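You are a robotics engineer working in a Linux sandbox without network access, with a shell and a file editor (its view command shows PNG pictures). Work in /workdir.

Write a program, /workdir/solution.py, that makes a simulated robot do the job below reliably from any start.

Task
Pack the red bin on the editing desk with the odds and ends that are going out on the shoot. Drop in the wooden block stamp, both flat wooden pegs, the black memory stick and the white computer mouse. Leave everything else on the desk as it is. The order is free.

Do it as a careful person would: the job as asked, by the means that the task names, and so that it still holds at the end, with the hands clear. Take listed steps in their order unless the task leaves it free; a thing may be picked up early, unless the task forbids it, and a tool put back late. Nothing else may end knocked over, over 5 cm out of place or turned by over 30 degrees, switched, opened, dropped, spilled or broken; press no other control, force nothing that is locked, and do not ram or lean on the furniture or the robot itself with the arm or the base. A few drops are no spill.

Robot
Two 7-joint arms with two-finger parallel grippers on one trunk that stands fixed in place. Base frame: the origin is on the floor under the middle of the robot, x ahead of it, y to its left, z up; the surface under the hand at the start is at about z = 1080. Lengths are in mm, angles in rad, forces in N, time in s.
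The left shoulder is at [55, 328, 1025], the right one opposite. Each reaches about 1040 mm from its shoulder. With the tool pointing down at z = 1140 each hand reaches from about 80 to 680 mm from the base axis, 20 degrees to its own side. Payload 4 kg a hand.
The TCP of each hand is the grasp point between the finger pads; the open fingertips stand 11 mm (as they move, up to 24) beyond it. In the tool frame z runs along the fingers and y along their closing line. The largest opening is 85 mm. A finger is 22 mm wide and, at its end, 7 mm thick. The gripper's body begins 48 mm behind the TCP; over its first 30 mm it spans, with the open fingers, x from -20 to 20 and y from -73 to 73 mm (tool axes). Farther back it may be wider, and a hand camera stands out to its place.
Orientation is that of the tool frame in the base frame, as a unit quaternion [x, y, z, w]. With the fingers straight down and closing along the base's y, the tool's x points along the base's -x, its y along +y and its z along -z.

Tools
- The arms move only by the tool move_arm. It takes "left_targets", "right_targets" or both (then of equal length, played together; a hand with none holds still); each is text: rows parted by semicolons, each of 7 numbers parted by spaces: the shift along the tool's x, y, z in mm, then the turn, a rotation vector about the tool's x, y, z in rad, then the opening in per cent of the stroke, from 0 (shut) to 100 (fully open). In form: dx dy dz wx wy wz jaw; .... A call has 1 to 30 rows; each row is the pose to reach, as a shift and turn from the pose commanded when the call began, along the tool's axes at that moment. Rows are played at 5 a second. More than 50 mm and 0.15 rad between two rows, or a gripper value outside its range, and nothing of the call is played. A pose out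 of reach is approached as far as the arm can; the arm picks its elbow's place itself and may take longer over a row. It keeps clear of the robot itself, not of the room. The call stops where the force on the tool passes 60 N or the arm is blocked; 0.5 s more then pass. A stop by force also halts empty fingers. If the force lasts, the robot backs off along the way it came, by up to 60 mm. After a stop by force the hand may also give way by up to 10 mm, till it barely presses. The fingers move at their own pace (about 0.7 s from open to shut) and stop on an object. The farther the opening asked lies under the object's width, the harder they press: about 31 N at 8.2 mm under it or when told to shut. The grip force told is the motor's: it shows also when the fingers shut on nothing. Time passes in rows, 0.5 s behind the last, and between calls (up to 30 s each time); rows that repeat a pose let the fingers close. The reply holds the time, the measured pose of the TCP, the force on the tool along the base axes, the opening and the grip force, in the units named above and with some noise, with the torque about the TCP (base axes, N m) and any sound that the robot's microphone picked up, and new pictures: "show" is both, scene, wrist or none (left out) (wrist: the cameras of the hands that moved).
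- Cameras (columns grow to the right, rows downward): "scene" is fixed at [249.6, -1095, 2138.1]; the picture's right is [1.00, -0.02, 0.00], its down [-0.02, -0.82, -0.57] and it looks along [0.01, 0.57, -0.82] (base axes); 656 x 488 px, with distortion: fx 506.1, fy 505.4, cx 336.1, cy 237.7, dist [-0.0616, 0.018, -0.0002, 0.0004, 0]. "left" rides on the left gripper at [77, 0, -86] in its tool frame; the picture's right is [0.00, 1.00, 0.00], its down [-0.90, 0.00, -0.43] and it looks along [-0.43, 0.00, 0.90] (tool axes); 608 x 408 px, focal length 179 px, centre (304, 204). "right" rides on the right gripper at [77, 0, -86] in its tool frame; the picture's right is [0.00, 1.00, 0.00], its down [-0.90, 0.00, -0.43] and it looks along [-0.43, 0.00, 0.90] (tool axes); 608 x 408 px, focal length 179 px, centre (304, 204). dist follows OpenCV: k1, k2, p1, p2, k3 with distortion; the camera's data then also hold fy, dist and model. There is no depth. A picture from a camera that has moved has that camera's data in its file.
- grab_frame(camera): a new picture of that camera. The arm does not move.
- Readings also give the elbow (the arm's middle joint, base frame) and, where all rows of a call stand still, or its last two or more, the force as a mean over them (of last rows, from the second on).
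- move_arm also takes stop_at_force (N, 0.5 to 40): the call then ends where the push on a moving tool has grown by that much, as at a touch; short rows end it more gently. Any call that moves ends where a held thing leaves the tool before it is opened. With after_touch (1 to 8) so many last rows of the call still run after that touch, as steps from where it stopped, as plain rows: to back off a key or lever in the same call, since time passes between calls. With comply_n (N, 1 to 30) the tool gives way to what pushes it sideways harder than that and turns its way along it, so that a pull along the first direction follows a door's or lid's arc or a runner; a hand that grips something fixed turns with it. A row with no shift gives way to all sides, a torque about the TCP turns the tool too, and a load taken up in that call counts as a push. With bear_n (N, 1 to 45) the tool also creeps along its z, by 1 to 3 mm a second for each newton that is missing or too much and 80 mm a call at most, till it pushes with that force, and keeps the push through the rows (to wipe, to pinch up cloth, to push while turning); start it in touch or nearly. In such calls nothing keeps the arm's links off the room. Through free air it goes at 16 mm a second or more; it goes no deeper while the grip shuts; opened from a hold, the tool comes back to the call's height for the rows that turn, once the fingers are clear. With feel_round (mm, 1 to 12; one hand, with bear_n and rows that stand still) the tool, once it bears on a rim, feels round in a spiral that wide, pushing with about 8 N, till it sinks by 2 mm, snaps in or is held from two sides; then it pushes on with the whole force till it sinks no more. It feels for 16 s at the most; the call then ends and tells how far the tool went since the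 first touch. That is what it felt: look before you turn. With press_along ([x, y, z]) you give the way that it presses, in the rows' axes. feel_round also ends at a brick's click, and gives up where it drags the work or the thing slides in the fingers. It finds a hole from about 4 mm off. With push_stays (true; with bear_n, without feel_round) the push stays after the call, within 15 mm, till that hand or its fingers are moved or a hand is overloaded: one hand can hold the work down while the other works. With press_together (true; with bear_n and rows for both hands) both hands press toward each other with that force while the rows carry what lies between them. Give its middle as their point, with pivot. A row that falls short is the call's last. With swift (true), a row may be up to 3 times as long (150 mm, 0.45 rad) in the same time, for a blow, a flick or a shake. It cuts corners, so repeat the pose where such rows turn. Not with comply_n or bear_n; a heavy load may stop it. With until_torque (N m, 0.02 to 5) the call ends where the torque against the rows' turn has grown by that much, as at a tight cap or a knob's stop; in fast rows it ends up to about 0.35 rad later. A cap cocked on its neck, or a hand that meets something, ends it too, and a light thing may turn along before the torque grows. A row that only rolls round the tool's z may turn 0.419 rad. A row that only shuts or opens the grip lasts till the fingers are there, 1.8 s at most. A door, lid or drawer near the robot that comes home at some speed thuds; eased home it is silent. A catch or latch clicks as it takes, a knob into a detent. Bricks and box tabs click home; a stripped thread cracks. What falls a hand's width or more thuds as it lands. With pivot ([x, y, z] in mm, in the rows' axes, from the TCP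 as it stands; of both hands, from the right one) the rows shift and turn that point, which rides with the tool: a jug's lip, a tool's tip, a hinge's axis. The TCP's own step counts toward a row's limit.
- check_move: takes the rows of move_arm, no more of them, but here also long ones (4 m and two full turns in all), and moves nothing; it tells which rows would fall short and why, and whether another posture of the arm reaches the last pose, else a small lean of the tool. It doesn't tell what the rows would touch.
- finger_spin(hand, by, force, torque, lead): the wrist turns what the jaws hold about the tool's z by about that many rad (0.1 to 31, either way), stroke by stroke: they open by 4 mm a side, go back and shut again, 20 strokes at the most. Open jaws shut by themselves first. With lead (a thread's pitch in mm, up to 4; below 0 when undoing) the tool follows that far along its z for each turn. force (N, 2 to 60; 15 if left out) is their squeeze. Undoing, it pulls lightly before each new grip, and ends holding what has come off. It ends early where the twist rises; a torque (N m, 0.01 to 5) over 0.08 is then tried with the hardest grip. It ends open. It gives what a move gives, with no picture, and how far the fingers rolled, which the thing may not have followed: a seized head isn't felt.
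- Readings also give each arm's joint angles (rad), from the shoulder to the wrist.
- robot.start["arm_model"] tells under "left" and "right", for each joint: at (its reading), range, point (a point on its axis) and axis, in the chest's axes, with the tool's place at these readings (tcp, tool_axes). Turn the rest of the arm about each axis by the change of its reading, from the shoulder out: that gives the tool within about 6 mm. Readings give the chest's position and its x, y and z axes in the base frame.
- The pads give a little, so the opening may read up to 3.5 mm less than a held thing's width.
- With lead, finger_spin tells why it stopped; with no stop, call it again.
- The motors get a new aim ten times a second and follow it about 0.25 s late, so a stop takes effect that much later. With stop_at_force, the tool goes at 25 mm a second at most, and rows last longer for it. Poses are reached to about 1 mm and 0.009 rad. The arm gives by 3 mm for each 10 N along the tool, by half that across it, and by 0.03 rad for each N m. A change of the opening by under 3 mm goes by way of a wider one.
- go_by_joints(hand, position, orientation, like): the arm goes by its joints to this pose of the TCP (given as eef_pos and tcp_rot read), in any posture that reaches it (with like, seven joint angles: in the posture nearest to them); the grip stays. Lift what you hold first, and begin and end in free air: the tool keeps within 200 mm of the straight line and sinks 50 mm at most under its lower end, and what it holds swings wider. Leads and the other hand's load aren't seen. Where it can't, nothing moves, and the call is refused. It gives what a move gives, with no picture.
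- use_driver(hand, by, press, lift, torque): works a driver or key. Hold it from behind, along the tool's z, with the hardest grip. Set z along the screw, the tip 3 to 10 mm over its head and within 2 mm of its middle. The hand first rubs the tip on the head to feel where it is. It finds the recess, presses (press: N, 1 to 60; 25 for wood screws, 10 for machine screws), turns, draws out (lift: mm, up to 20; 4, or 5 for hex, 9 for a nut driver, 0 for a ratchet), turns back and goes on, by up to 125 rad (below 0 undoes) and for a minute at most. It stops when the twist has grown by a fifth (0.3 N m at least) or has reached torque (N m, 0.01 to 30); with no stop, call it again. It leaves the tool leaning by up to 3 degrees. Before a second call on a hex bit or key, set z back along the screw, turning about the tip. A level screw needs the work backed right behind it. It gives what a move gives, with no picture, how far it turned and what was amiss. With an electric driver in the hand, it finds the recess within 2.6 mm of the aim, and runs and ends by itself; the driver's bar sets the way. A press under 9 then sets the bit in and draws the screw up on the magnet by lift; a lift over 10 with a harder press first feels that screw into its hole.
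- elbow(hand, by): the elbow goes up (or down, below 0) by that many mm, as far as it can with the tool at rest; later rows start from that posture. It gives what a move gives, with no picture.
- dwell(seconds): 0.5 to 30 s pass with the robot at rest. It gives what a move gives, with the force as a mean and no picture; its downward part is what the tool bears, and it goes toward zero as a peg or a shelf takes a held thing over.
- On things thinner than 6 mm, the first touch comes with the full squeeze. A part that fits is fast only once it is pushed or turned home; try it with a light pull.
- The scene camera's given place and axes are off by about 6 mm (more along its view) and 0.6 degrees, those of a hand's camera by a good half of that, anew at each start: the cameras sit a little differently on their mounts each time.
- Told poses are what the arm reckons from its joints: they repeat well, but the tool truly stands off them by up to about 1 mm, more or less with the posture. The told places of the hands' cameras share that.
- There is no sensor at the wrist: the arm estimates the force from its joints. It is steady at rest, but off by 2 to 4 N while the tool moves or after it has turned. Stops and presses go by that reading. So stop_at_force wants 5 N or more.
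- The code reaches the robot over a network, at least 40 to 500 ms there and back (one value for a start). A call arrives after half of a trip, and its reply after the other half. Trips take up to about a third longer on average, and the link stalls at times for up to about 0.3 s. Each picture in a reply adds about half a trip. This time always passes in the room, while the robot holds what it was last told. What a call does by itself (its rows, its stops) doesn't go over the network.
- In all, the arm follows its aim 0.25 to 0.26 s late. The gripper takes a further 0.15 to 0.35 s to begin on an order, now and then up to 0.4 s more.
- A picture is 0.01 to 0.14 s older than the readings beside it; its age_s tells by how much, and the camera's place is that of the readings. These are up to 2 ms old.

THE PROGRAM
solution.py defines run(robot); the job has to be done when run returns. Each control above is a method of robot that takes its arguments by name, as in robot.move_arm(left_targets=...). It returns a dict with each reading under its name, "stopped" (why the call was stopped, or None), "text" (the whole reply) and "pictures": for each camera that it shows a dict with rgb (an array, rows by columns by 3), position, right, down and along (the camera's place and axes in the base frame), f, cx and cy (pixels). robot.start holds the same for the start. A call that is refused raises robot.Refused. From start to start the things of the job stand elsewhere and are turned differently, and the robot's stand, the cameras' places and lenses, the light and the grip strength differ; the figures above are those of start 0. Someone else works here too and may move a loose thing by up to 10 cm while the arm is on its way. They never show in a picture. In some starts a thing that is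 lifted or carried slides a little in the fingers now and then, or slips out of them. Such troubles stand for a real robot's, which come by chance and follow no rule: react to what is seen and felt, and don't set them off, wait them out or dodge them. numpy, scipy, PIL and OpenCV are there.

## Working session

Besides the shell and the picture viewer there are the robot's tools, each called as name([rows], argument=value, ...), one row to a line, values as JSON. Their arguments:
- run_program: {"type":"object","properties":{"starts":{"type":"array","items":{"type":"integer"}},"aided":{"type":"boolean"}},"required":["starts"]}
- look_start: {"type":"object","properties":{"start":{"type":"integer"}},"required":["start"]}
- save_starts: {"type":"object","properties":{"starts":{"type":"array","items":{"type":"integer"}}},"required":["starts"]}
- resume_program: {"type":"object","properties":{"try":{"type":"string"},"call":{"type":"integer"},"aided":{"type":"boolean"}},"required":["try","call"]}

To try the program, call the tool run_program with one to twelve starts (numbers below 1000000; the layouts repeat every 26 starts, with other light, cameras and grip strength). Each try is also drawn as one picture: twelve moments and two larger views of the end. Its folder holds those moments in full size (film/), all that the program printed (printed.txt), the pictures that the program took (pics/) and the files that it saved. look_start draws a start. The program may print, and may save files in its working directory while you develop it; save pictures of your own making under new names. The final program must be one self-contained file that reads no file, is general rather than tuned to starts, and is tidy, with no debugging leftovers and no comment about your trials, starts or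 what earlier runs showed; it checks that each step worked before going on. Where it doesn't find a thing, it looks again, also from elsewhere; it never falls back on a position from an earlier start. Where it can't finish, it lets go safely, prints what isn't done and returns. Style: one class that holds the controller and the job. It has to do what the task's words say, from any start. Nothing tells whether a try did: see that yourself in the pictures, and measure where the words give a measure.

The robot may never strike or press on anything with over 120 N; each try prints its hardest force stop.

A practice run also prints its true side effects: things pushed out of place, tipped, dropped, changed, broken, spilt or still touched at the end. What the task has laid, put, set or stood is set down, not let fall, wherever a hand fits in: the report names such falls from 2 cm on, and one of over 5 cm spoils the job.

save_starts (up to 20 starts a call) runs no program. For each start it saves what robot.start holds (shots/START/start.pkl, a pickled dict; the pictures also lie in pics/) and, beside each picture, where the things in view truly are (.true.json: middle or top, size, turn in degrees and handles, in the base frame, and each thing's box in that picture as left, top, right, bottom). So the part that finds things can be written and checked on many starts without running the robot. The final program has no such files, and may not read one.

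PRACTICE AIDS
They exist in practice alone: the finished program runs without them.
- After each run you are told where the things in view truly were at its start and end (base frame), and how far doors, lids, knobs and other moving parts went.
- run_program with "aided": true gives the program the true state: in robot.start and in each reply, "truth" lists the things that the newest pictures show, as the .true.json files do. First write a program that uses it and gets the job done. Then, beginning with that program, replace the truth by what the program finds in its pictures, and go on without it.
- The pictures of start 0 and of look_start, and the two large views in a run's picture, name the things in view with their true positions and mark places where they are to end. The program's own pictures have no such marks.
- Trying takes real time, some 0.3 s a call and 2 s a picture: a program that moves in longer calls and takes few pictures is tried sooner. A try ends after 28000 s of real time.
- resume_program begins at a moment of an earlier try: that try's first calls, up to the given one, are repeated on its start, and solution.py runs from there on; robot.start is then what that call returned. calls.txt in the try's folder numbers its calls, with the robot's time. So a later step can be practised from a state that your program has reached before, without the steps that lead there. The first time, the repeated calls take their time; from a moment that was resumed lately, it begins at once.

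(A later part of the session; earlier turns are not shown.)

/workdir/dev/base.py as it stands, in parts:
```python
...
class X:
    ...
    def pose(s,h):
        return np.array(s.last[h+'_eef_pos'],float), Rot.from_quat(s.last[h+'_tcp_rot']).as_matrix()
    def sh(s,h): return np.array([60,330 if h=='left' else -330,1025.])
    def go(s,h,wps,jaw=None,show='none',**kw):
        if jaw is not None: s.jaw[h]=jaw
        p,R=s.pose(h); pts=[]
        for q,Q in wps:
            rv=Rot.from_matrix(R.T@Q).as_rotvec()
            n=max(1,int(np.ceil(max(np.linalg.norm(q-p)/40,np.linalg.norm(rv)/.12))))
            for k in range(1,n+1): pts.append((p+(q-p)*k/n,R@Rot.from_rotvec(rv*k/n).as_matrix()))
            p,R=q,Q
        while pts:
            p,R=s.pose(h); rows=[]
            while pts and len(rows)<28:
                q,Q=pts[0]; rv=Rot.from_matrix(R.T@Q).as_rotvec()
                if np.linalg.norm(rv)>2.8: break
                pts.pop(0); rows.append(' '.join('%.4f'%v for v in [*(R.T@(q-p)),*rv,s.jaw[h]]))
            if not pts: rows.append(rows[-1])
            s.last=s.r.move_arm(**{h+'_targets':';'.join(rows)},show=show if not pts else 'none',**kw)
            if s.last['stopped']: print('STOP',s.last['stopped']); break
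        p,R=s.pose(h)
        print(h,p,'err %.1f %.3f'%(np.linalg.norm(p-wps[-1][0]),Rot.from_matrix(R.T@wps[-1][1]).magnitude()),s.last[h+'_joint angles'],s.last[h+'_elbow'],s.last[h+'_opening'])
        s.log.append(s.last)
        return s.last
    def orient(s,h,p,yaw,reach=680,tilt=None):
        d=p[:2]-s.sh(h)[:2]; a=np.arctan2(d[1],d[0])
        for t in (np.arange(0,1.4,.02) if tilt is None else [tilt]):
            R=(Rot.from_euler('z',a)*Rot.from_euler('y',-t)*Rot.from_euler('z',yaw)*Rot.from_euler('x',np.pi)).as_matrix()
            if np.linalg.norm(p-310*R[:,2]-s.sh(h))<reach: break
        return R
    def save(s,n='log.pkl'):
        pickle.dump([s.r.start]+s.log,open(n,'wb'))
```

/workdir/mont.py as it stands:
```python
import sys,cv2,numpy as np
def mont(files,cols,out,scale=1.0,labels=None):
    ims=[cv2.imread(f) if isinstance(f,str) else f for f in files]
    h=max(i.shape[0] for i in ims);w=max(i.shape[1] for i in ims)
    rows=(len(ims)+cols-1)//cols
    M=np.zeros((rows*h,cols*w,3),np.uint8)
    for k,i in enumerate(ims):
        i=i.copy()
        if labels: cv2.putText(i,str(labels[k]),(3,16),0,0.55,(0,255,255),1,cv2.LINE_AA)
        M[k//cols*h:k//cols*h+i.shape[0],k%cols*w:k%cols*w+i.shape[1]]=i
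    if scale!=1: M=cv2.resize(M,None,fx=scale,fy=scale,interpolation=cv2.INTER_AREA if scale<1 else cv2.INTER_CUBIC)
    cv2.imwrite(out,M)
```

run_program(starts=[0], aided=true)

```text
start 0: the program crashed; ended at 7 s after 5 calls; force stops 0; side effects: none; picture: runs/003_start0/film.png
truly, at the start (base frame, mm): archive stamp middle [676.0, -122.0, 1119.0], turned -9.0 degrees; outgoing bin middle [447.0, -544.0, 1150.0], turned 56.0 degrees; wooden peg middle [595.0, -158.0, 1083.0], turned 138.0 degrees; wooden peg middle [322.0, -738.0, 1083.0], turned 174.0 degrees; computer mouse middle [111.0, -743.0, 1096.0], turned -120.0 degrees; wooden peg jaw middle [600.0, -163.0, 1090.0], turned to -0.0 degrees (shut 0.0, open 10.0); earbud middle [772.0, -247.0, 1085.0], turned -67.0 degrees; keyboard right key middle [695.0, 21.0, 1091.0], slid to -0.0 (shut 0.0, open 2.0); keyboard page down key middle [739.0, -23.0, 1091.0], slid to -0.0 (shut 0.0, open 2.0); keyboard page up key middle [753.0, -37.0, 1091.0], slid to -0.0 (shut 0.0, open 2.0); keyboard up key middle [724.0, 21.0, 1091.0], slid to -0.0 (shut 0.0, open 2.0); keyboard down key middle [710.0, 35.0, 1091.0], slid to -0.0 (shut 0.0, open 2.0); keyboard end key middle [753.0, -8.0, 1091.0], slid to -0.0 (shut 0.0, open 2.0); keyboard home key middle [768.0, -23.0, 1091.0], slid to -0.0 (shut 0.0, open 2.0); mixer channel eight pan knob middle [471.0, 449.0, 810.0], turned to -0.0 degrees (shut -135.0, open 135.0); mixer channel nine pan knob middle [490.0, 429.0, 810.0], turned to -0.0 degrees (shut -135.0, open 135.0)
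truly, at the end (base frame, mm): archive stamp middle [676.0, -122.0, 1119.0], turned -9.0 degrees; outgoing bin middle [447.0, -544.0, 1150.0], turned 56.0 degrees; wooden peg middle [595.0, -158.0, 1083.0], turned 138.0 degrees; wooden peg middle [322.0, -738.0, 1083.0], turned 174.0 degrees; memory stick middle [678.0, -437.0, 1084.0], turned 113.0 degrees; computer mouse middle [111.0, -743.0, 1096.0], turned -120.0 degrees; wooden peg jaw middle [600.0, -163.0, 1090.0], turned to -0.0 degrees (shut 0.0, open 10.0); earbud middle [772.0, -247.0, 1085.0], turned -67.0 degrees; mixer channel eight pan knob middle [471.0, 449.0, 810.0], turned to -0.0 degrees (shut -135.0, open 135.0); mixer channel nine pan knob middle [490.0, 429.0, 810.0], turned to -0.0 degrees (shut -135.0, open 135.0); mixer channel eight fader middle [413.0, 391.0, 782.0], slid to 30.0 (shut 0.0, open 60.0); mixer channel seven pan knob middle [451.0, 468.0, 810.0], turned to -0.0 degrees (shut -135.0, open 135.0); mixer channel ten pan knob middle [509.0, 410.0, 810.0], turned to -0.0 degrees (shut -135.0, open 135.0); mixer channel ten fader middle [452.0, 352.0, 782.0], slid to 30.0 (shut 0.0, open 60.0); mixer channel six pan knob middle [432.0, 487.0, 810.0], turned to -0.0 degrees (shut -135.0, open 135.0); mixer channel eight bass knob middle [494.0, 472.0, 820.0], turned to -0.0 degrees (shut -135.0, open 135.0)
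truly, parts that move: wooden peg jaw turns from 0 (shut) to 10 (open) degrees: -0 at the start, -0 to -0 on the way, -0 at the end; keyboard right key slides from 0 (shut) to 2 (open) mm: -0 at the start, -0 to -0 on the way, -0 at the end; keyboard page down key slides from 0 (shut) to 2 (open) mm: -0 at the start, -0 to -0 on the way, -0 at the end; keyboard page up key slides from 0 (shut) to 2 (open) mm: -0 at the start, -0 to -0 on the way, -0 at the end; keyboard up key slides from 0 (shut) to 2 (open) mm: -0 at the start, -0 to -0 on the way, -0 at the end; keyboard down key slides from 0 (shut) to 2 (open) mm: -0 at the start, -0 to -0 on the way, -0 at the end; keyboard end key slides from 0 (shut) to 2 (open) mm: -0 at the start, -0 to -0 on the way, -0 at the end; keyboard home key slides from 0 (shut) to 2 (open) mm: -0 at the start, -0 to -0 on the way, -0 at the end
right [ 484.4 -227.2 1255. ] err 1.6 0.016 [0.168, 0.386, -0.148, 0.693, 0.066, 2.053, 2.868] [216.1, -308.9, 1415.0] 85.2
clock: 2.8
left_eef_pos: [373.5, 335.5, 1129.3]
left_tcp_rot: [0.0, 1.0, 0.0, 0.0]
left_force: [-0.3, -0.3, -1.9]
left_moment: [0.02, 0.14, 0.03]
left_opening: 85.2
left_grasp_force: 0.0
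left_joint angles: [-1.878, -0.305, -1.403, 1.567, -0.302, 1.623, -2.677]
left_elbow: [90.0, 200.0, 1424.0]
right_eef_pos: [484.4, -227.2, 1255.0]
right_tcp_rot: [0.0, 1.0, 0.001, 0.007]
right_force: [1.1, -0.3, 0.0]
right_moment: [-0.11, 0.35, 0.1]
right_opening: 85.2
right_grasp_force: 0.0
right_joint angles: [0.168, 0.386, -0.148, 0.693, 0.066, 2.053, 2.868]
right_elbow: [216.1, -308.9, 1415.0]
right joints allow a turn about the tool's z of: [0.0, 0.0]
chest position: [0.1, 0.2, 1024.7]
chest axes: [[1.0, 0.0, 0.0], [0.0, 1.0, 0.0], [0.0, 0.0, 1.0]]
right [ 484.6 -227.3 1254.7] err 120.4 0.730 [0.168, 0.386, -0.148, 0.693, 0.066, 2.053, 2.868] [216.1, -308.9, 1415.0] 85.2
right [ 471.7 -238.1 1262.3] err 101.9 1.531 [0.087, 0.353, -0.246, 0.726, 0.086, 2.053, 3.063] [204.2, -323.1, 1420.0] 85.2
Traceback (most recent call last):
  File "solution.py", line 45, in run
    for yaw in (-2.5,-1.5,0): x.go(h,[(q,x.orient(h,q,yaw))],show='both' if yaw==0 else 'none')
                              ~~~~^^^^^^^^^^^^^^^^^^^^^^^^^^^^^^^^^^^^^^^^^^^^^^^^^^^^^^^^^^^^^
  File "solution.py", line 24, in go
    s.last=s.r.move_arm(**{h+'_targets':';'.join(rows)},show=show if not pts else 'none',**kw)
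           ~~~~~~~~~~~~^^^^^^^^^^^^^^^^^^^^^^^^^^^^^^^^^^^^^^^^^^^^^^^^^^^^^^^^^^^^^^^^^^^^^^^
Refused: targets must be text of numbers, spaces and semicolons
```

```bash
cd /workdir; cat runs/003_start0/calls.txt | cut -c1-200; ls runs/003_start0 runs/003_start0/*/; python3 - <<'E'
import re
s=open('dev/base.py').read()
s=s.replace("""            if np.linalg.norm(p-310*R[:,2]-s.sh(h))<reach: break
""","""            w=p-310*R[:,2]-s.sh(h); D=np.linalg.norm(w)
            if D<reach:
                e=w/D; n=np.array([0,0,1.])-e[2]*e; n/=np.linalg.norm(n)
                c=(420**2+D*D-314**2)/(2*D); E=c*e+np.sqrt(420**2-c*c)*n
                if np.arccos((w-E)@R[:,2]/314)<1.9: break
""")
s=s.replace("            if not pts: rows.append","            if not rows: raise RuntimeError('stuck')\n            if not pts: rows.append")
open('dev/base.py','w').write(s)
E
cat > dev/e1.py <<'E'
def run(robot):
    x=X(robot)
    h='right'
    p,R=x.pose(h)
    x.go(h,[(p+[0,0,110],R)])
    q=np.array([400,-300,1300.])
    x.go(h,[(q,x.orient(h,q,yaw)) for yaw in (2.5,1.5,0)],show='both')
    a=np.radians(-135); U=np.array([np.cos(a),np.sin(a)]); V=np.array([-np.sin(a),np.cos(a)]); o=np.array([111,-743.])
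    for u,v in [(-600,-150),(-750,-100),(-650,0),(-500,0),(-370,-50),(-200,-50),(-50,-100)]:
        q=np.r_[o+u*U+v*V,1300]
        x.go(h,[(q,x.orient(h,q,0))],show='wrist')
    x.save()
E
cat dev/base.py dev/e1.py > solution.py
```

```text
1 2.8 s move_arm
2 4.2 s move_arm
3 5.6 s move_arm
4 6.6 s move_arm
runs/003_start0:
calls.txt
film
film.png
pics
printed.txt
solution.py

runs/003_start0/film/:
00_0s.png
01_0s.png
02_0s.png
03_3s.png
04_3s.png
05_3s.png
06_3s.png
07_3s.png
08_3s.png
09_7s.png
10_7s.png
11_7s.png

runs/003_start0/pics/:
000_left.json
000_left.png
000_right.json
000_right.png
000_scene.json
000_scene.png
001_right.json
001_right.png
001_scene.json
001_scene.png
```

run_program(starts=[0])

```text
start 0: the program ran to its end; ended at 24 s after 10 calls; force stops 0; side effects: none; picture: runs/004_start0/film.png
truly, at the start (base frame, mm): archive stamp middle [676.0, -122.0, 1119.0], turned -9.0 degrees; outgoing bin middle [447.0, -544.0, 1150.0], turned 56.0 degrees; wooden peg middle [595.0, -158.0, 1083.0], turned 138.0 degrees; wooden peg middle [322.0, -738.0, 1083.0], turned 174.0 degrees; computer mouse middle [111.0, -743.0, 1096.0], turned -120.0 degrees; wooden peg jaw middle [600.0, -163.0, 1090.0], turned to -0.0 degrees (shut 0.0, open 10.0); earbud middle [772.0, -247.0, 1085.0], turned -67.0 degrees; keyboard right key middle [695.0, 21.0, 1091.0], slid to -0.0 (shut 0.0, open 2.0); keyboard page down key middle [739.0, -23.0, 1091.0], slid to -0.0 (shut 0.0, open 2.0); keyboard page up key middle [753.0, -37.0, 1091.0], slid to -0.0 (shut 0.0, open 2.0); keyboard up key middle [724.0, 21.0, 1091.0], slid to -0.0 (shut 0.0, open 2.0); keyboard down key middle [710.0, 35.0, 1091.0], slid to -0.0 (shut 0.0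, open 2.0); keyboard end key middle [753.0, -8.0, 1091.0], slid to -0.0 (shut 0.0, open 2.0); keyboard home key middle [768.0, -23.0, 1091.0], slid to -0.0 (shut 0.0, open 2.0); mixer channel eight pan knob middle [471.0, 449.0, 810.0], turned to -0.0 degrees (shut -135.0, open 135.0); mixer channel nine pan knob middle [490.0, 429.0, 810.0], turned to -0.0 degrees (shut -135.0, open 135.0)
truly, at the end (base frame, mm): archive stamp middle [676.0, -122.0, 1119.0], turned -9.0 degrees; outgoing bin middle [447.0, -544.0, 1150.0], turned 56.0 degrees; wooden peg middle [595.0, -158.0, 1083.0], turned 138.0 degrees; wooden peg middle [322.0, -738.0, 1083.0], turned 174.0 degrees; computer mouse middle [111.0, -743.0, 1096.0], turned -120.0 degrees; mouse mat middle [97.0, -807.0, 1081.0], turned -143.0 degrees; wooden peg jaw middle [328.0, -738.0, 1090.0], turned to -0.0 degrees (shut 0.0, open 10.0); mixer channel eight pan knob middle [471.0, 449.0, 810.0], turned to -0.0 degrees (shut -135.0, open 135.0); mixer channel nine pan knob middle [490.0, 429.0, 810.0], turned to -0.0 degrees (shut -135.0, open 135.0); mixer channel eight fader middle [413.0, 391.0, 782.0], slid to 30.0 (shut 0.0, open 60.0); mixer channel seven pan knob middle [451.0, 468.0, 810.0], turned to -0.0 degrees (shut -135.0, open 135.0); mixer channel ten pan knob middle [509.0, 410.0, 810.0], turned to -0.0 degrees (shut -135.0, open 135.0); mixer channel ten fader middle [452.0, 352.0, 782.0], slid to 30.0 (shut 0.0, open 60.0); mixer channel six pan knob middle [432.0, 487.0, 810.0], turned to -0.0 degrees (shut -135.0, open 135.0); mixer channel eight bass knob middle [494.0, 472.0, 820.0], turned to -0.0 degrees (shut -135.0, open 135.0); mixer channel nine fader middle [412.0, 351.0, 773.0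], slid to -0.0 (shut 0.0, open 60.0)
truly, parts that move: wooden peg jaw turns from 0 (shut) to 10 (open) degrees: -0 at the start, -0 to -0 on the way, -0 at the end; keyboard right key slides from 0 (shut) to 2 (open) mm: -0 at the start, -0 to -0 on the way, -0 at the end; keyboard page down key slides from 0 (shut) to 2 (open) mm: -0 at the start, -0 to -0 on the way, -0 at the end; keyboard page up key slides from 0 (shut) to 2 (open) mm: -0 at the start, -0 to -0 on the way, -0 at the end; keyboard up key slides from 0 (shut) to 2 (open) mm: -0 at the start, -0 to -0 on the way, -0 at the end; keyboard down key slides from 0 (shut) to 2 (open) mm: -0 at the start, -0 to -0 on the way, -0 at the end; keyboard end key slides from 0 (shut) to 2 (open) mm: -0 at the start, -0 to -0 on the way, -0 at the end; keyboard home key slides from 0 (shut) to 2 (open) mm: -0 at the start, -0 to -0 on the way, -0 at the end
right [ 485.1 -227.1 1238.9] err 0.4 0.002 [-0.051, 0.424, -0.623, 0.754, 0.271, 2.023, 2.733] [229.0, -345.1, 1410.0] 85.2
right [ 400.  -300.1 1299.9] err 0.1 0.004 [-0.321, 0.017, -0.415, 1.033, 0.007, 1.874, -0.003] [63.2, -337.1, 1446.0] 85.2
right [ 429.4 -212.2 1300.5] err 0.7 0.004 [-0.103, 0.148, -0.548, 0.906, 0.11, 1.888, -0.075] [117.9, -342.0, 1441.0] 85.2
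right [ 571.6 -143.  1300.3] err 1.5 0.009 [0.024, 0.328, -0.6, 0.805, 0.278, 1.56, -0.14] [192.0, -333.1, 1424.2] 85.2
right [ 570.3 -283.9 1300.6] err 0.9 0.006 [-0.194, 0.297, -0.501, 0.792, 0.209, 1.658, -0.101] [177.1, -359.0, 1427.9] 85.2
right [ 464.7 -388.8 1300.3] err 0.7 0.008 [-0.429, 0.175, -0.398, 0.873, 0.096, 1.866, -0.058] [121.9, -365.2, 1440.0] 85.2
right [ 337.6 -446.  1300.3] err 0.4 0.011 [-0.648, -0.082, -0.208, 1.122, -0.024, 1.887, 0.024] [27.8, -313.1, 1443.9] 85.2
right [ 216.9 -567.  1300.1] err 0.8 0.006 [-0.937, -0.133, 0.044, 1.171, 0.005, 1.88, 0.003] [23.0, -288.0, 1441.9] 85.2
right [  76.1 -636.8 1299.7] err 0.6 0.005 [-1.122, -0.094, 0.326, 1.136, 0.051, 1.873, -0.049] [37.9, -297.9, 1443.8] 85.2
```

```bash
cd /workdir; ls runs/004_start0 runs/004_start0/pics | tr '\n' ' '; python3 -c "
from mont import *
import glob
f=sorted(glob.glob('runs/004_start0/pics/00[2-9]_right.png'))
mont([f[i] for i in (1,3,4,6)],2,'v/a.png')
"
```

```text
runs/004_start0: calls.txt film film.png log.pkl pics printed.txt solution.py  runs/004_start0/pics: 000_left.json 000_left.png 000_right.json 000_right.png 000_scene.json 000_scene.png 004_right.json 004_right.png 004_scene.json 004_scene.png 005_right.json 005_right.png 006_right.json 006_right.png 007_right.json 007_right.png 009_right.json 009_right.png 010_right.json 010_right.png 011_right.json 011_right.png 013_right.json 013_right.png Traceback (most recent call last):
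  File "<string>", line 5, in <module>
    mont([f[i] for i in (1,3,4,6)],2,'v/a.png')
          ~^^^
IndexError: list index out of range
```

View /workdir/v/a.png

```text
The path /workdir/v/a.png does not exist. Please provide a valid path.
```

```bash
cd /workdir; python3 -c "
from mont import *
import glob
f=sorted(glob.glob('runs/004_start0/pics/*_right.png'))[1:]
mont([f[i] for i in (1,3,4,6)],2,'v/a.png')
"
```

```text
(no output)
```

View /workdir/v/a.png

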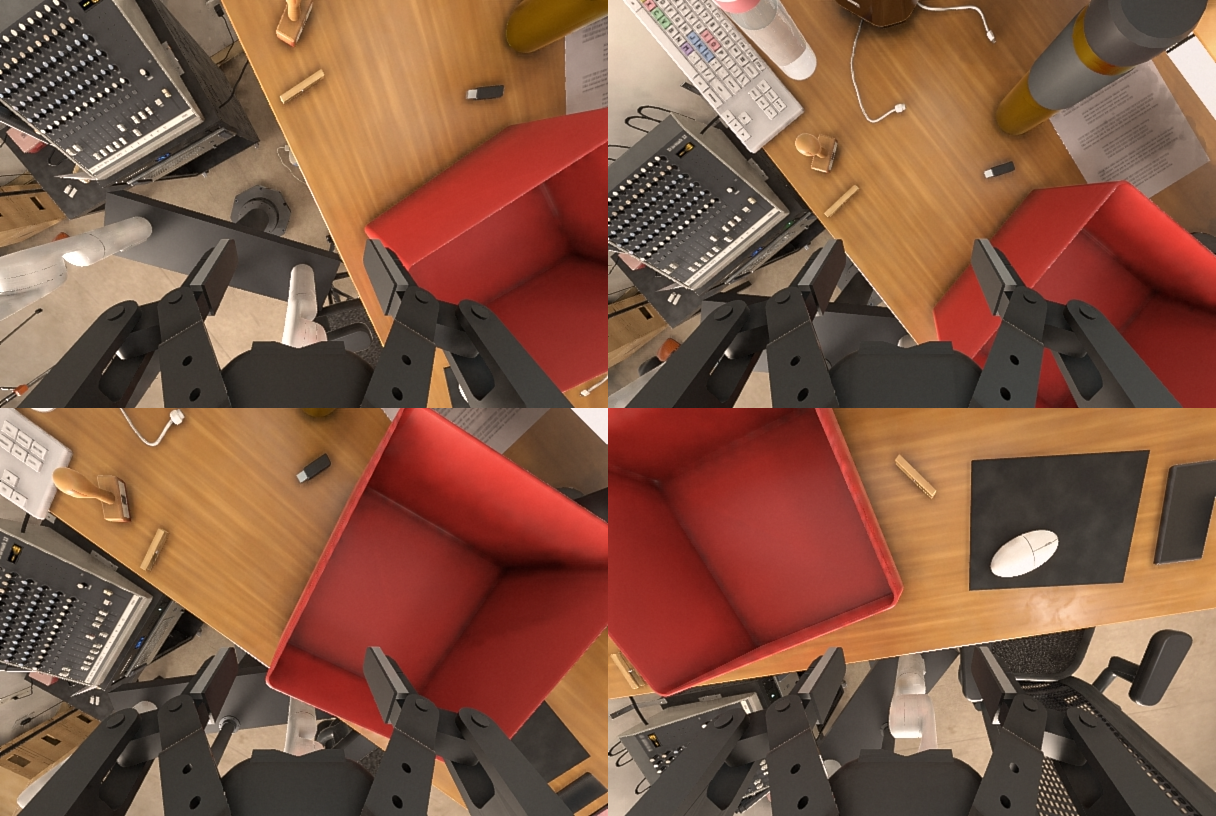

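```bash
cd /workdir; cat > dev/e2.py <<'E'
def run(robot):
    x=X(robot)
    h='right'
    p,R=x.pose(h)
    x.go(h,[(p+[0,0,100],R)])
    q=np.array([400,-200,1230.])
    x.go(h,[(q,x.orient(h,q,yaw,tilt=0)) for yaw in (2.5,1.5,0)])
    Rz=lambda a:(Rot.from_euler('z',a)*Rot.from_euler('x',np.pi)).as_matrix()
    L=np.array([[0,0,1],[-1,0,0],[0,-1,0.]]).T
    x.last=robot.go_by_joints(hand='left',position=[360,140,1200],orientation=list(Rot.from_matrix(L).as_quat()))
    print(x.last['left_eef_pos'],x.last['left_tcp_rot'])
    q=np.array([360,-60,1200.])
    for a,j in ((0,100),(np.pi/2,100),(np.pi/2,60),(np.pi/2,30),(np.pi/2,0),(np.pi,0),(np.pi/2,0),(0,0),(-np.pi/2,100)):
        x.go(h,[(q,Rz(a))],jaw=j)
        robot.dwell(seconds=1)
        x.last=robot.grab_frame(camera='left'); x.log[-1]=x.last
        if a==np.pi/2: x.last=robot.grab_frame(camera='right'); x.log.append(x.last)
    q=np.array([560,-270,1150.])
    x.go(h,[(np.array([450,-200,1200.]),Rz(0)),(q,Rz(0))])
    for j in (100,70,50,30,0):
        x.go(h,[(q-[0,0,35],Rz(0))],jaw=j); x.last=robot.dwell(seconds=1)
        x.go(h,[(q-[0,0,35+k],Rz(0)) for k in range(2,32,2)],stop_at_force=6)
        print(x.last['right_force'],x.last['right_eef_pos'])
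        x.last=robot.dwell(seconds=1);print(x.last['right_force'],x.last['right_eef_pos'],x.last['right_opening'])
        x.go(h,[(q-[0,0,35],Rz(0))])
    print(x.last['text'])
    x.save()
E
cat dev/base.py dev/e2.py > solution.py
```

```text
(no output)
```

run_program(starts=[0])

```text
start 0: the program crashed; ended at 27 s after 6 calls; force stops 0; side effects: none; picture: runs/005_start0/film.png
truly, at the start (base frame, mm): archive stamp middle [676.0, -122.0, 1119.0], turned -9.0 degrees; outgoing bin middle [447.0, -544.0, 1150.0], turned 56.0 degrees; wooden peg middle [595.0, -158.0, 1083.0], turned 138.0 degrees; wooden peg middle [322.0, -738.0, 1083.0], turned 174.0 degrees; computer mouse middle [111.0, -743.0, 1096.0], turned -120.0 degrees; wooden peg jaw middle [600.0, -163.0, 1090.0], turned to -0.0 degrees (shut 0.0, open 10.0); earbud middle [772.0, -247.0, 1085.0], turned -67.0 degrees; keyboard right key middle [695.0, 21.0, 1091.0], slid to -0.0 (shut 0.0, open 2.0); keyboard page down key middle [739.0, -23.0, 1091.0], slid to -0.0 (shut 0.0, open 2.0); keyboard page up key middle [753.0, -37.0, 1091.0], slid to -0.0 (shut 0.0, open 2.0); keyboard up key middle [724.0, 21.0, 1091.0], slid to -0.0 (shut 0.0, open 2.0); keyboard down key middle [710.0, 35.0, 1091.0], slid to -0.0 (shut 0.0, open 2.0); keyboard end key middle [753.0, -8.0, 1091.0], slid to -0.0 (shut 0.0, open 2.0); keyboard home key middle [768.0, -23.0, 1091.0], slid to -0.0 (shut 0.0, open 2.0); mixer channel eight pan knob middle [471.0, 449.0, 810.0], turned to -0.0 degrees (shut -135.0, open 135.0); mixer channel nine pan knob middle [490.0, 429.0, 810.0], turned to -0.0 degrees (shut -135.0, open 135.0)
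truly, at the end (base frame, mm): archive stamp middle [676.0, -122.0, 1119.0], turned -9.0 degrees; outgoing bin middle [447.0, -544.0, 1150.0], turned 56.0 degrees; wooden peg middle [595.0, -158.0, 1083.0], turned 138.0 degrees; wooden peg middle [322.0, -738.0, 1083.0], turned 174.0 degrees; memory stick middle [678.0, -437.0, 1084.0], turned 113.0 degrees; computer mouse middle [111.0, -743.0, 1096.0], turned -120.0 degrees; wooden peg jaw middle [600.0, -163.0, 1090.0], turned to -0.0 degrees (shut 0.0, open 10.0); keyboard right key middle [695.0, 21.0, 1091.0], slid to -0.0 (shut 0.0, open 2.0); keyboard down key middle [710.0, 35.0, 1091.0], slid to -0.0 (shut 0.0, open 2.0); keyboard up key middle [724.0, 21.0, 1091.0], slid to -0.0 (shut 0.0, open 2.0); keyboard left key middle [725.0, 50.0, 1091.0], slid to -0.0 (shut 0.0, open 2.0); keyboard page down key middle [739.0, -23.0, 1091.0], slid to -0.0 (shut 0.0, open 2.0); keyboard page up key middle [753.0, -37.0, 1091.0], slid to -0.0 (shut 0.0, open 2.0); keyboard end key middle [753.0, -8.0, 1091.0], slid to -0.0 (shut 0.0, open 2.0); keyboard menu key middle [753.0, 78.0, 1091.0], slid to -0.0 (shut 0.0, open 2.0); keyboard home key middle [768.0, -23.0, 1091.0], slid to -0.0 (shut 0.0, open 2.0)
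truly, parts that move: wooden peg jaw turns from 0 (shut) to 10 (open) degrees: -0 at the start, -0 to -0 on the way, -0 at the end; keyboard right key slides from 0 (shut) to 2 (open) mm: -0 at the start, -0 to -0 on the way, -0 at the end; keyboard page down key slides from 0 (shut) to 2 (open) mm: -0 at the start, -0 to -0 on the way, -0 at the end; keyboard page up key slides from 0 (shut) to 2 (open) mm: -0 at the start, -0 to -0 on the way, -0 at the end; keyboard up key slides from 0 (shut) to 2 (open) mm: -0 at the start, -0 to -0 on the way, -0 at the end; keyboard down key slides from 0 (shut) to 2 (open) mm: -0 at the start, -0 to -0 on the way, -0 at the end; keyboard end key slides from 0 (shut) to 2 (open) mm: -0 at the start, -0 to -0 on the way, -0 at the end; keyboard home key slides from 0 (shut) to 2 (open) mm: -0 at the start, -0 to -0 on the way, -0 at the end
right [ 484.8 -226.7 1228.1] err 0.5 0.000 [-0.07, 0.41, -0.627, 0.812, 0.258, 1.979, 2.73] [224.0, -348.1, 1412.0] 85.2
right [ 400.5 -199.8 1230.4] err 0.7 0.003 [0.155, 0.171, -0.276, 1.082, 0.051, 1.895, -0.045] [130.0, -325.0, 1440.2] 85.2
[359.9, 140.0, 1199.7] [0.5, -0.5, 0.499, 0.501]
right [ 360.   -59.2 1200.1] err 0.8 0.005 [0.501, 0.258, -0.34, 1.079, 0.086, 1.819, -0.808] [154.9, -284.8, 1432.0] 85.2
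Traceback (most recent call last):
  File "solution.py", line 56, in run
    x.go(h,[(q,Rz(a))],jaw=j)
    ~~~~^^^^^^^^^^^^^^^^^^^^^
  File "solution.py", line 11, in go
    p,R=s.pose(h); pts=[]
        ~~~~~~^^^
  File "solution.py", line 7, in pose
    return np.array(s.last[h+'_eef_pos'],float), Rot.from_quat(s.last[h+'_tcp_rot']).as_matrix()
                    ~~~~~~^^^^^^^^^^^^^^
KeyError: 'right_eef_pos'
```

```bash
cd /workdir; python3 - <<'E'
s=open('dev/e2.py').read()
s=s.replace("""        robot.dwell(seconds=1)
        x.last=robot.grab_frame(camera='left'); x.log[-1]=x.last
        if a==np.pi/2: x.last=robot.grab_frame(camera='right'); x.log.append(x.last)
""","""        x.last=robot.dwell(seconds=1)
        g=robot.grab_frame(camera='left'); x.log[-1]=dict(x.last,pictures=dict(g['pictures']))
        if a==np.pi/2: x.log[-1]['pictures'].update(robot.grab_frame(camera='right')['pictures'])
        x.save()
""")
open('dev/e2.py','w').write(s)
E
cat dev/base.py dev/e2.py > solution.py
```

```text
(no output)
```

run_program(starts=[0])

```text
start 0: the program ran to its end; ended at 123 s after 61 calls; force stops 0; side effects: none; picture: runs/006_start0/film.png
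truly, at the start (base frame, mm): archive stamp middle [676.0, -122.0, 1119.0], turned -9.0 degrees; outgoing bin middle [447.0, -544.0, 1150.0], turned 56.0 degrees; wooden peg middle [595.0, -158.0, 1083.0], turned 138.0 degrees; wooden peg middle [322.0, -738.0, 1083.0], turned 174.0 degrees; computer mouse middle [111.0, -743.0, 1096.0], turned -120.0 degrees; wooden peg jaw middle [600.0, -163.0, 1090.0], turned to -0.0 degrees (shut 0.0, open 10.0); earbud middle [772.0, -247.0, 1085.0], turned -67.0 degrees; keyboard right key middle [695.0, 21.0, 1091.0], slid to -0.0 (shut 0.0, open 2.0); keyboard page down key middle [739.0, -23.0, 1091.0], slid to -0.0 (shut 0.0, open 2.0); keyboard page up key middle [753.0, -37.0, 1091.0], slid to -0.0 (shut 0.0, open 2.0); keyboard up key middle [724.0, 21.0, 1091.0], slid to -0.0 (shut 0.0, open 2.0); keyboard down key middle [710.0, 35.0, 1091.0], slid to -0.0 (shut 0.0, open 2.0); keyboard end key middle [753.0, -8.0, 1091.0], slid to -0.0 (shut 0.0, open 2.0); keyboard home key middle [768.0, -23.0, 1091.0], slid to -0.0 (shut 0.0, open 2.0); mixer channel eight pan knob middle [471.0, 449.0, 810.0], turned to -0.0 degrees (shut -135.0, open 135.0); mixer channel nine pan knob middle [490.0, 429.0, 810.0], turned to -0.0 degrees (shut -135.0, open 135.0)
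truly, at the end (base frame, mm): archive stamp middle [676.0, -122.0, 1119.0], turned -9.0 degrees; outgoing bin middle [447.0, -544.0, 1150.0], turned 56.0 degrees; wooden peg middle [595.0, -158.0, 1083.0], turned 138.0 degrees; wooden peg middle [322.0, -738.0, 1083.0], turned 174.0 degrees; memory stick middle [678.0, -437.0, 1084.0], turned 113.0 degrees; computer mouse middle [111.0, -743.0, 1096.0], turned -120.0 degrees; wooden peg jaw middle [600.0, -163.0, 1090.0], turned to -0.0 degrees (shut 0.0, open 10.0); earbud middle [772.0, -247.0, 1085.0], turned -67.0 degrees; travel mug middle [780.0, -457.0, 1165.0], turned -135.0 degrees; keyboard page up key middle [753.0, -37.0, 1091.0], slid to -0.0 (shut 0.0, open 2.0); keyboard page down key middle [739.0, -23.0, 1091.0], slid to -0.0 (shut 0.0, open 2.0); keyboard right key middle [695.0, 21.0, 1091.0], slid to -0.0 (shut 0.0, open 2.0); travel mug lid middle [780.0, -457.0, 1262.0], turned -135.0 degrees; keyboard home key middle [768.0, -23.0, 1091.0], slid to -0.0 (shut 0.0, open 2.0); keyboard end key middle [753.0, -8.0, 1091.0], slid to -0.0 (shut 0.0, open 2.0); keyboard up key middle [724.0, 21.0, 1091.0], slid to -0.0 (shut 0.0, open 2.0)
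truly, parts that move: wooden peg jaw turns from 0 (shut) to 10 (open) degrees: -0 at the start, -0 to -0 on the way, -0 at the end; keyboard right key slides from 0 (shut) to 2 (open) mm: -0 at the start, -0 to -0 on the way, -0 at the end; keyboard page down key slides from 0 (shut) to 2 (open) mm: -0 at the start, -0 to -0 on the way, -0 at the end; keyboard page up key slides from 0 (shut) to 2 (open) mm: -0 at the start, -0 to -0 on the way, -0 at the end; keyboard up key slides from 0 (shut) to 2 (open) mm: -0 at the start, -0 to -0 on the way, -0 at the end; keyboard down key slides from 0 (shut) to 2 (open) mm: -0 at the start, -0 to -0 on the way, -0 at the end; keyboard end key slides from 0 (shut) to 2 (open) mm: -0 at the start, -0 to -0 on the way, -0 at the end; keyboard home key slides from 0 (shut) to 2 (open) mm: -0 at the start, -0 to -0 on the way, -0 at the end
10 (right hand): the force on the tool changed by as much as was asked; the commanded pose now lies on the row's line, as far along as the tool got
right [ 560.  -270.  1101.3] err 16.3 0.008 [0.028, 0.482, -0.164, 1.058, 0.075, 1.616, -0.173] [254.0, -330.0, 1398.1] 42.8
[-0.4, 0.0, 2.9] [560.0, -270.0, 1101.3]
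[-0.2, -0.1, 2.5] [560.2, -269.9, 1101.2] 42.8
right [ 559.4 -270.1 1114.8] err 0.6 0.003 [0.03, 0.475, -0.164, 1.025, 0.077, 1.646, -0.171] [251.0, -330.0, 1400.1] 42.8
right [ 560.6 -270.  1114.9] err 0.6 0.003 [0.031, 0.476, -0.164, 1.021, 0.077, 1.648, -0.171] [252.1, -330.1, 1399.0] 26.0
STOP stopped in row 9 (right hand): the force on the tool changed by as much as was asked; the commanded pose now lies on the row's line, as far along as the tool got
right [ 559.9 -270.7 1103.2] err 18.2 0.007 [0.021, 0.473, -0.164, 1.066, 0.068, 1.606, -0.168] [250.9, -331.0, 1399.9] 26.0
[2.9, -0.5, 1.1] [559.9, -270.7, 1103.2]
[3.1, -0.4, 0.4] [560.0, -270.6, 1103.2] 26.0
right [ 559.5 -269.5 1114.4] err 0.9 0.003 [0.033, 0.475, -0.162, 1.026, 0.075, 1.644, -0.173] [251.1, -329.1, 1399.8] 26.0
right [ 560.6 -269.9 1115.6] err 0.9 0.003 [0.033, 0.476, -0.162, 1.018, 0.075, 1.651, -0.171] [252.0, -329.0, 1399.0] 0.0
STOP stopped in row 9 (right hand): the force on the tool changed by as much as was asked; the commanded pose now lies on the row's line, as far along as the tool got
right [ 559.5 -270.2 1102.9] err 17.9 0.006 [0.03, 0.48, -0.161, 1.052, 0.073, 1.621, -0.171] [252.9, -329.8, 1398.0] 0.0
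[0.4, 0.4, 3.1] [559.5, -270.2, 1102.9]
[0.7, 0.5, 2.8] [559.7, -270.1, 1102.9] 0.0
right [ 559.7 -270.5 1114.6] err 0.7 0.007 [0.024, 0.473, -0.162, 1.026, 0.066, 1.644, -0.166] [251.1, -331.1, 1400.0] 0.0
clock: 122.6
left_eef_pos: [360.0, 140.1, 1199.9]
left_tcp_rot: [-0.499, 0.501, -0.499, -0.501]
left_force: [1.3, 0.5, -0.9]
left_moment: [-0.27, 0.37, -0.3]
left_opening: 85.2
left_grasp_force: 0.1
left_joint angles: [-1.295, 0.709, -1.389, 2.105, -1.023, 1.121, 2.142]
left_elbow: [122.8, 591.8, 1349.1]
right_eef_pos: [559.7, -270.5, 1114.6]
right_tcp_rot: [1.0, -0.001, 0.001, -0.003]
right_force: [-0.6, 0.3, 0.3]
right_moment: [-0.08, -0.02, -0.1]
right_opening: 0.0
right_grasp_force: 24.9
right_joint angles: [0.024, 0.473, -0.162, 1.026, 0.066, 1.644, -0.166]
right_elbow: [251.1, -331.1, 1400.0]
right joints allow a turn about the tool's z of: [3.142, -3.491]
chest position: [0.1, 0.2, 1024.7]
chest axes: [[1.0, 0.0, 0.0], [0.0, 1.0, 0.0], [0.0, 0.0, 1.0]]
```

```bash
cd /workdir; ls runs; grep -A2 STOP runs/006_start0/printed.txt | grep -v STOP | cut -c1-140; python3 - <<'E'
import pickle,numpy as np,cv2
from scipy.spatial.transform import Rotation as Rot
from mont import mont
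L=pickle.load(open('runs/006_start0/log.pkl','rb'))[1:]
L=[l for l in L if l.get('pictures') and 'left' in l['pictures']]
out=[];lab=[]
for k,l in enumerate(L):
    c=l['pictures']['left'];p=np.array(l['right_eef_pos']);R=Rot.from_quat(l['right_tcp_rot']).as_matrix()
    # rectify onto the plane y = tcp y, 2 px per mm
    X,Z=np.meshgrid(np.arange(-130,130,.625),np.arange(250,-40,-.625))
    P=np.stack([p[0]+X,p[1]+0*X,p[2]+Z],-1)-c['position']
    d=P@c['along'];im=cv2.remap(c['rgb'][...,::-1].copy(),(c['cx']+c['f']*(P@c['right'])/d-.5).astype('f'),(c['cy']+c['f']*(P@c['down'])/d-.5).astype('f'),cv2.INTER_CUBIC)
    o=im.copy()
    for v in range(-120,130,20): cv2.line(o,(int((v+130)*1.6),0),(int((v+130)*1.6),999),(0,255,0) if v else (0,0,255))
    for v in range(-40,250,20): cv2.line(o,(0,int((250-v)*1.6)),(999,int((250-v)*1.6)),(0,255,0) if v else (0,0,255))
    out.append(cv2.addWeighted(im,.7,o,.3,0));lab.append(f"{k} open {l['right_opening']} x={R[:2,0].round(1)}")
sel=[0,1,3,4,5,8]
mont([out[i] for i in sel],3,'v/a.png',labels=[lab[i] for i in sel])
E
```

```text
003_start0
004_start0
005_start0
006_start0
right [ 560.5 -269.8 1090.2] err 5.2 0.002 [0.023, 0.475, -0.171, 1.105, 0.079, 1.567, -0.175] [251.0, -331.3, 1400.2] 85.2
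[-1.5, 0.3, 3.2] [560.5, -269.8, 1090.2]
--
right [ 560.2 -269.8 1097.9] err 12.9 0.002 [0.026, 0.475, -0.168, 1.079, 0.077, 1.593, -0.175] [250.8, -330.2, 1399.9] 60.0
[0.0, -0.3, 0.5] [560.2, -269.8, 1097.9]
--
right [ 560.  -270.  1101.3] err 16.3 0.008 [0.028, 0.482, -0.164, 1.058, 0.075, 1.616, -0.173] [254.0, -330.0, 1398.1] 42.8
[-0.4, 0.0, 2.9] [560.0, -270.0, 1101.3]
--
right [ 559.9 -270.7 1103.2] err 18.2 0.007 [0.021, 0.473, -0.164, 1.066, 0.068, 1.606, -0.168] [250.9, -331.0, 1399.9] 26.0
[2.9, -0.5, 1.1] [559.9, -270.7, 1103.2]
--
right [ 559.5 -270.2 1102.9] err 17.9 0.006 [0.03, 0.48, -0.161, 1.052, 0.073, 1.621, -0.171] [252.9, -329.8, 1398.0] 0.0
[0.4, 0.4, 3.1] [559.5, -270.2, 1102.9]
```

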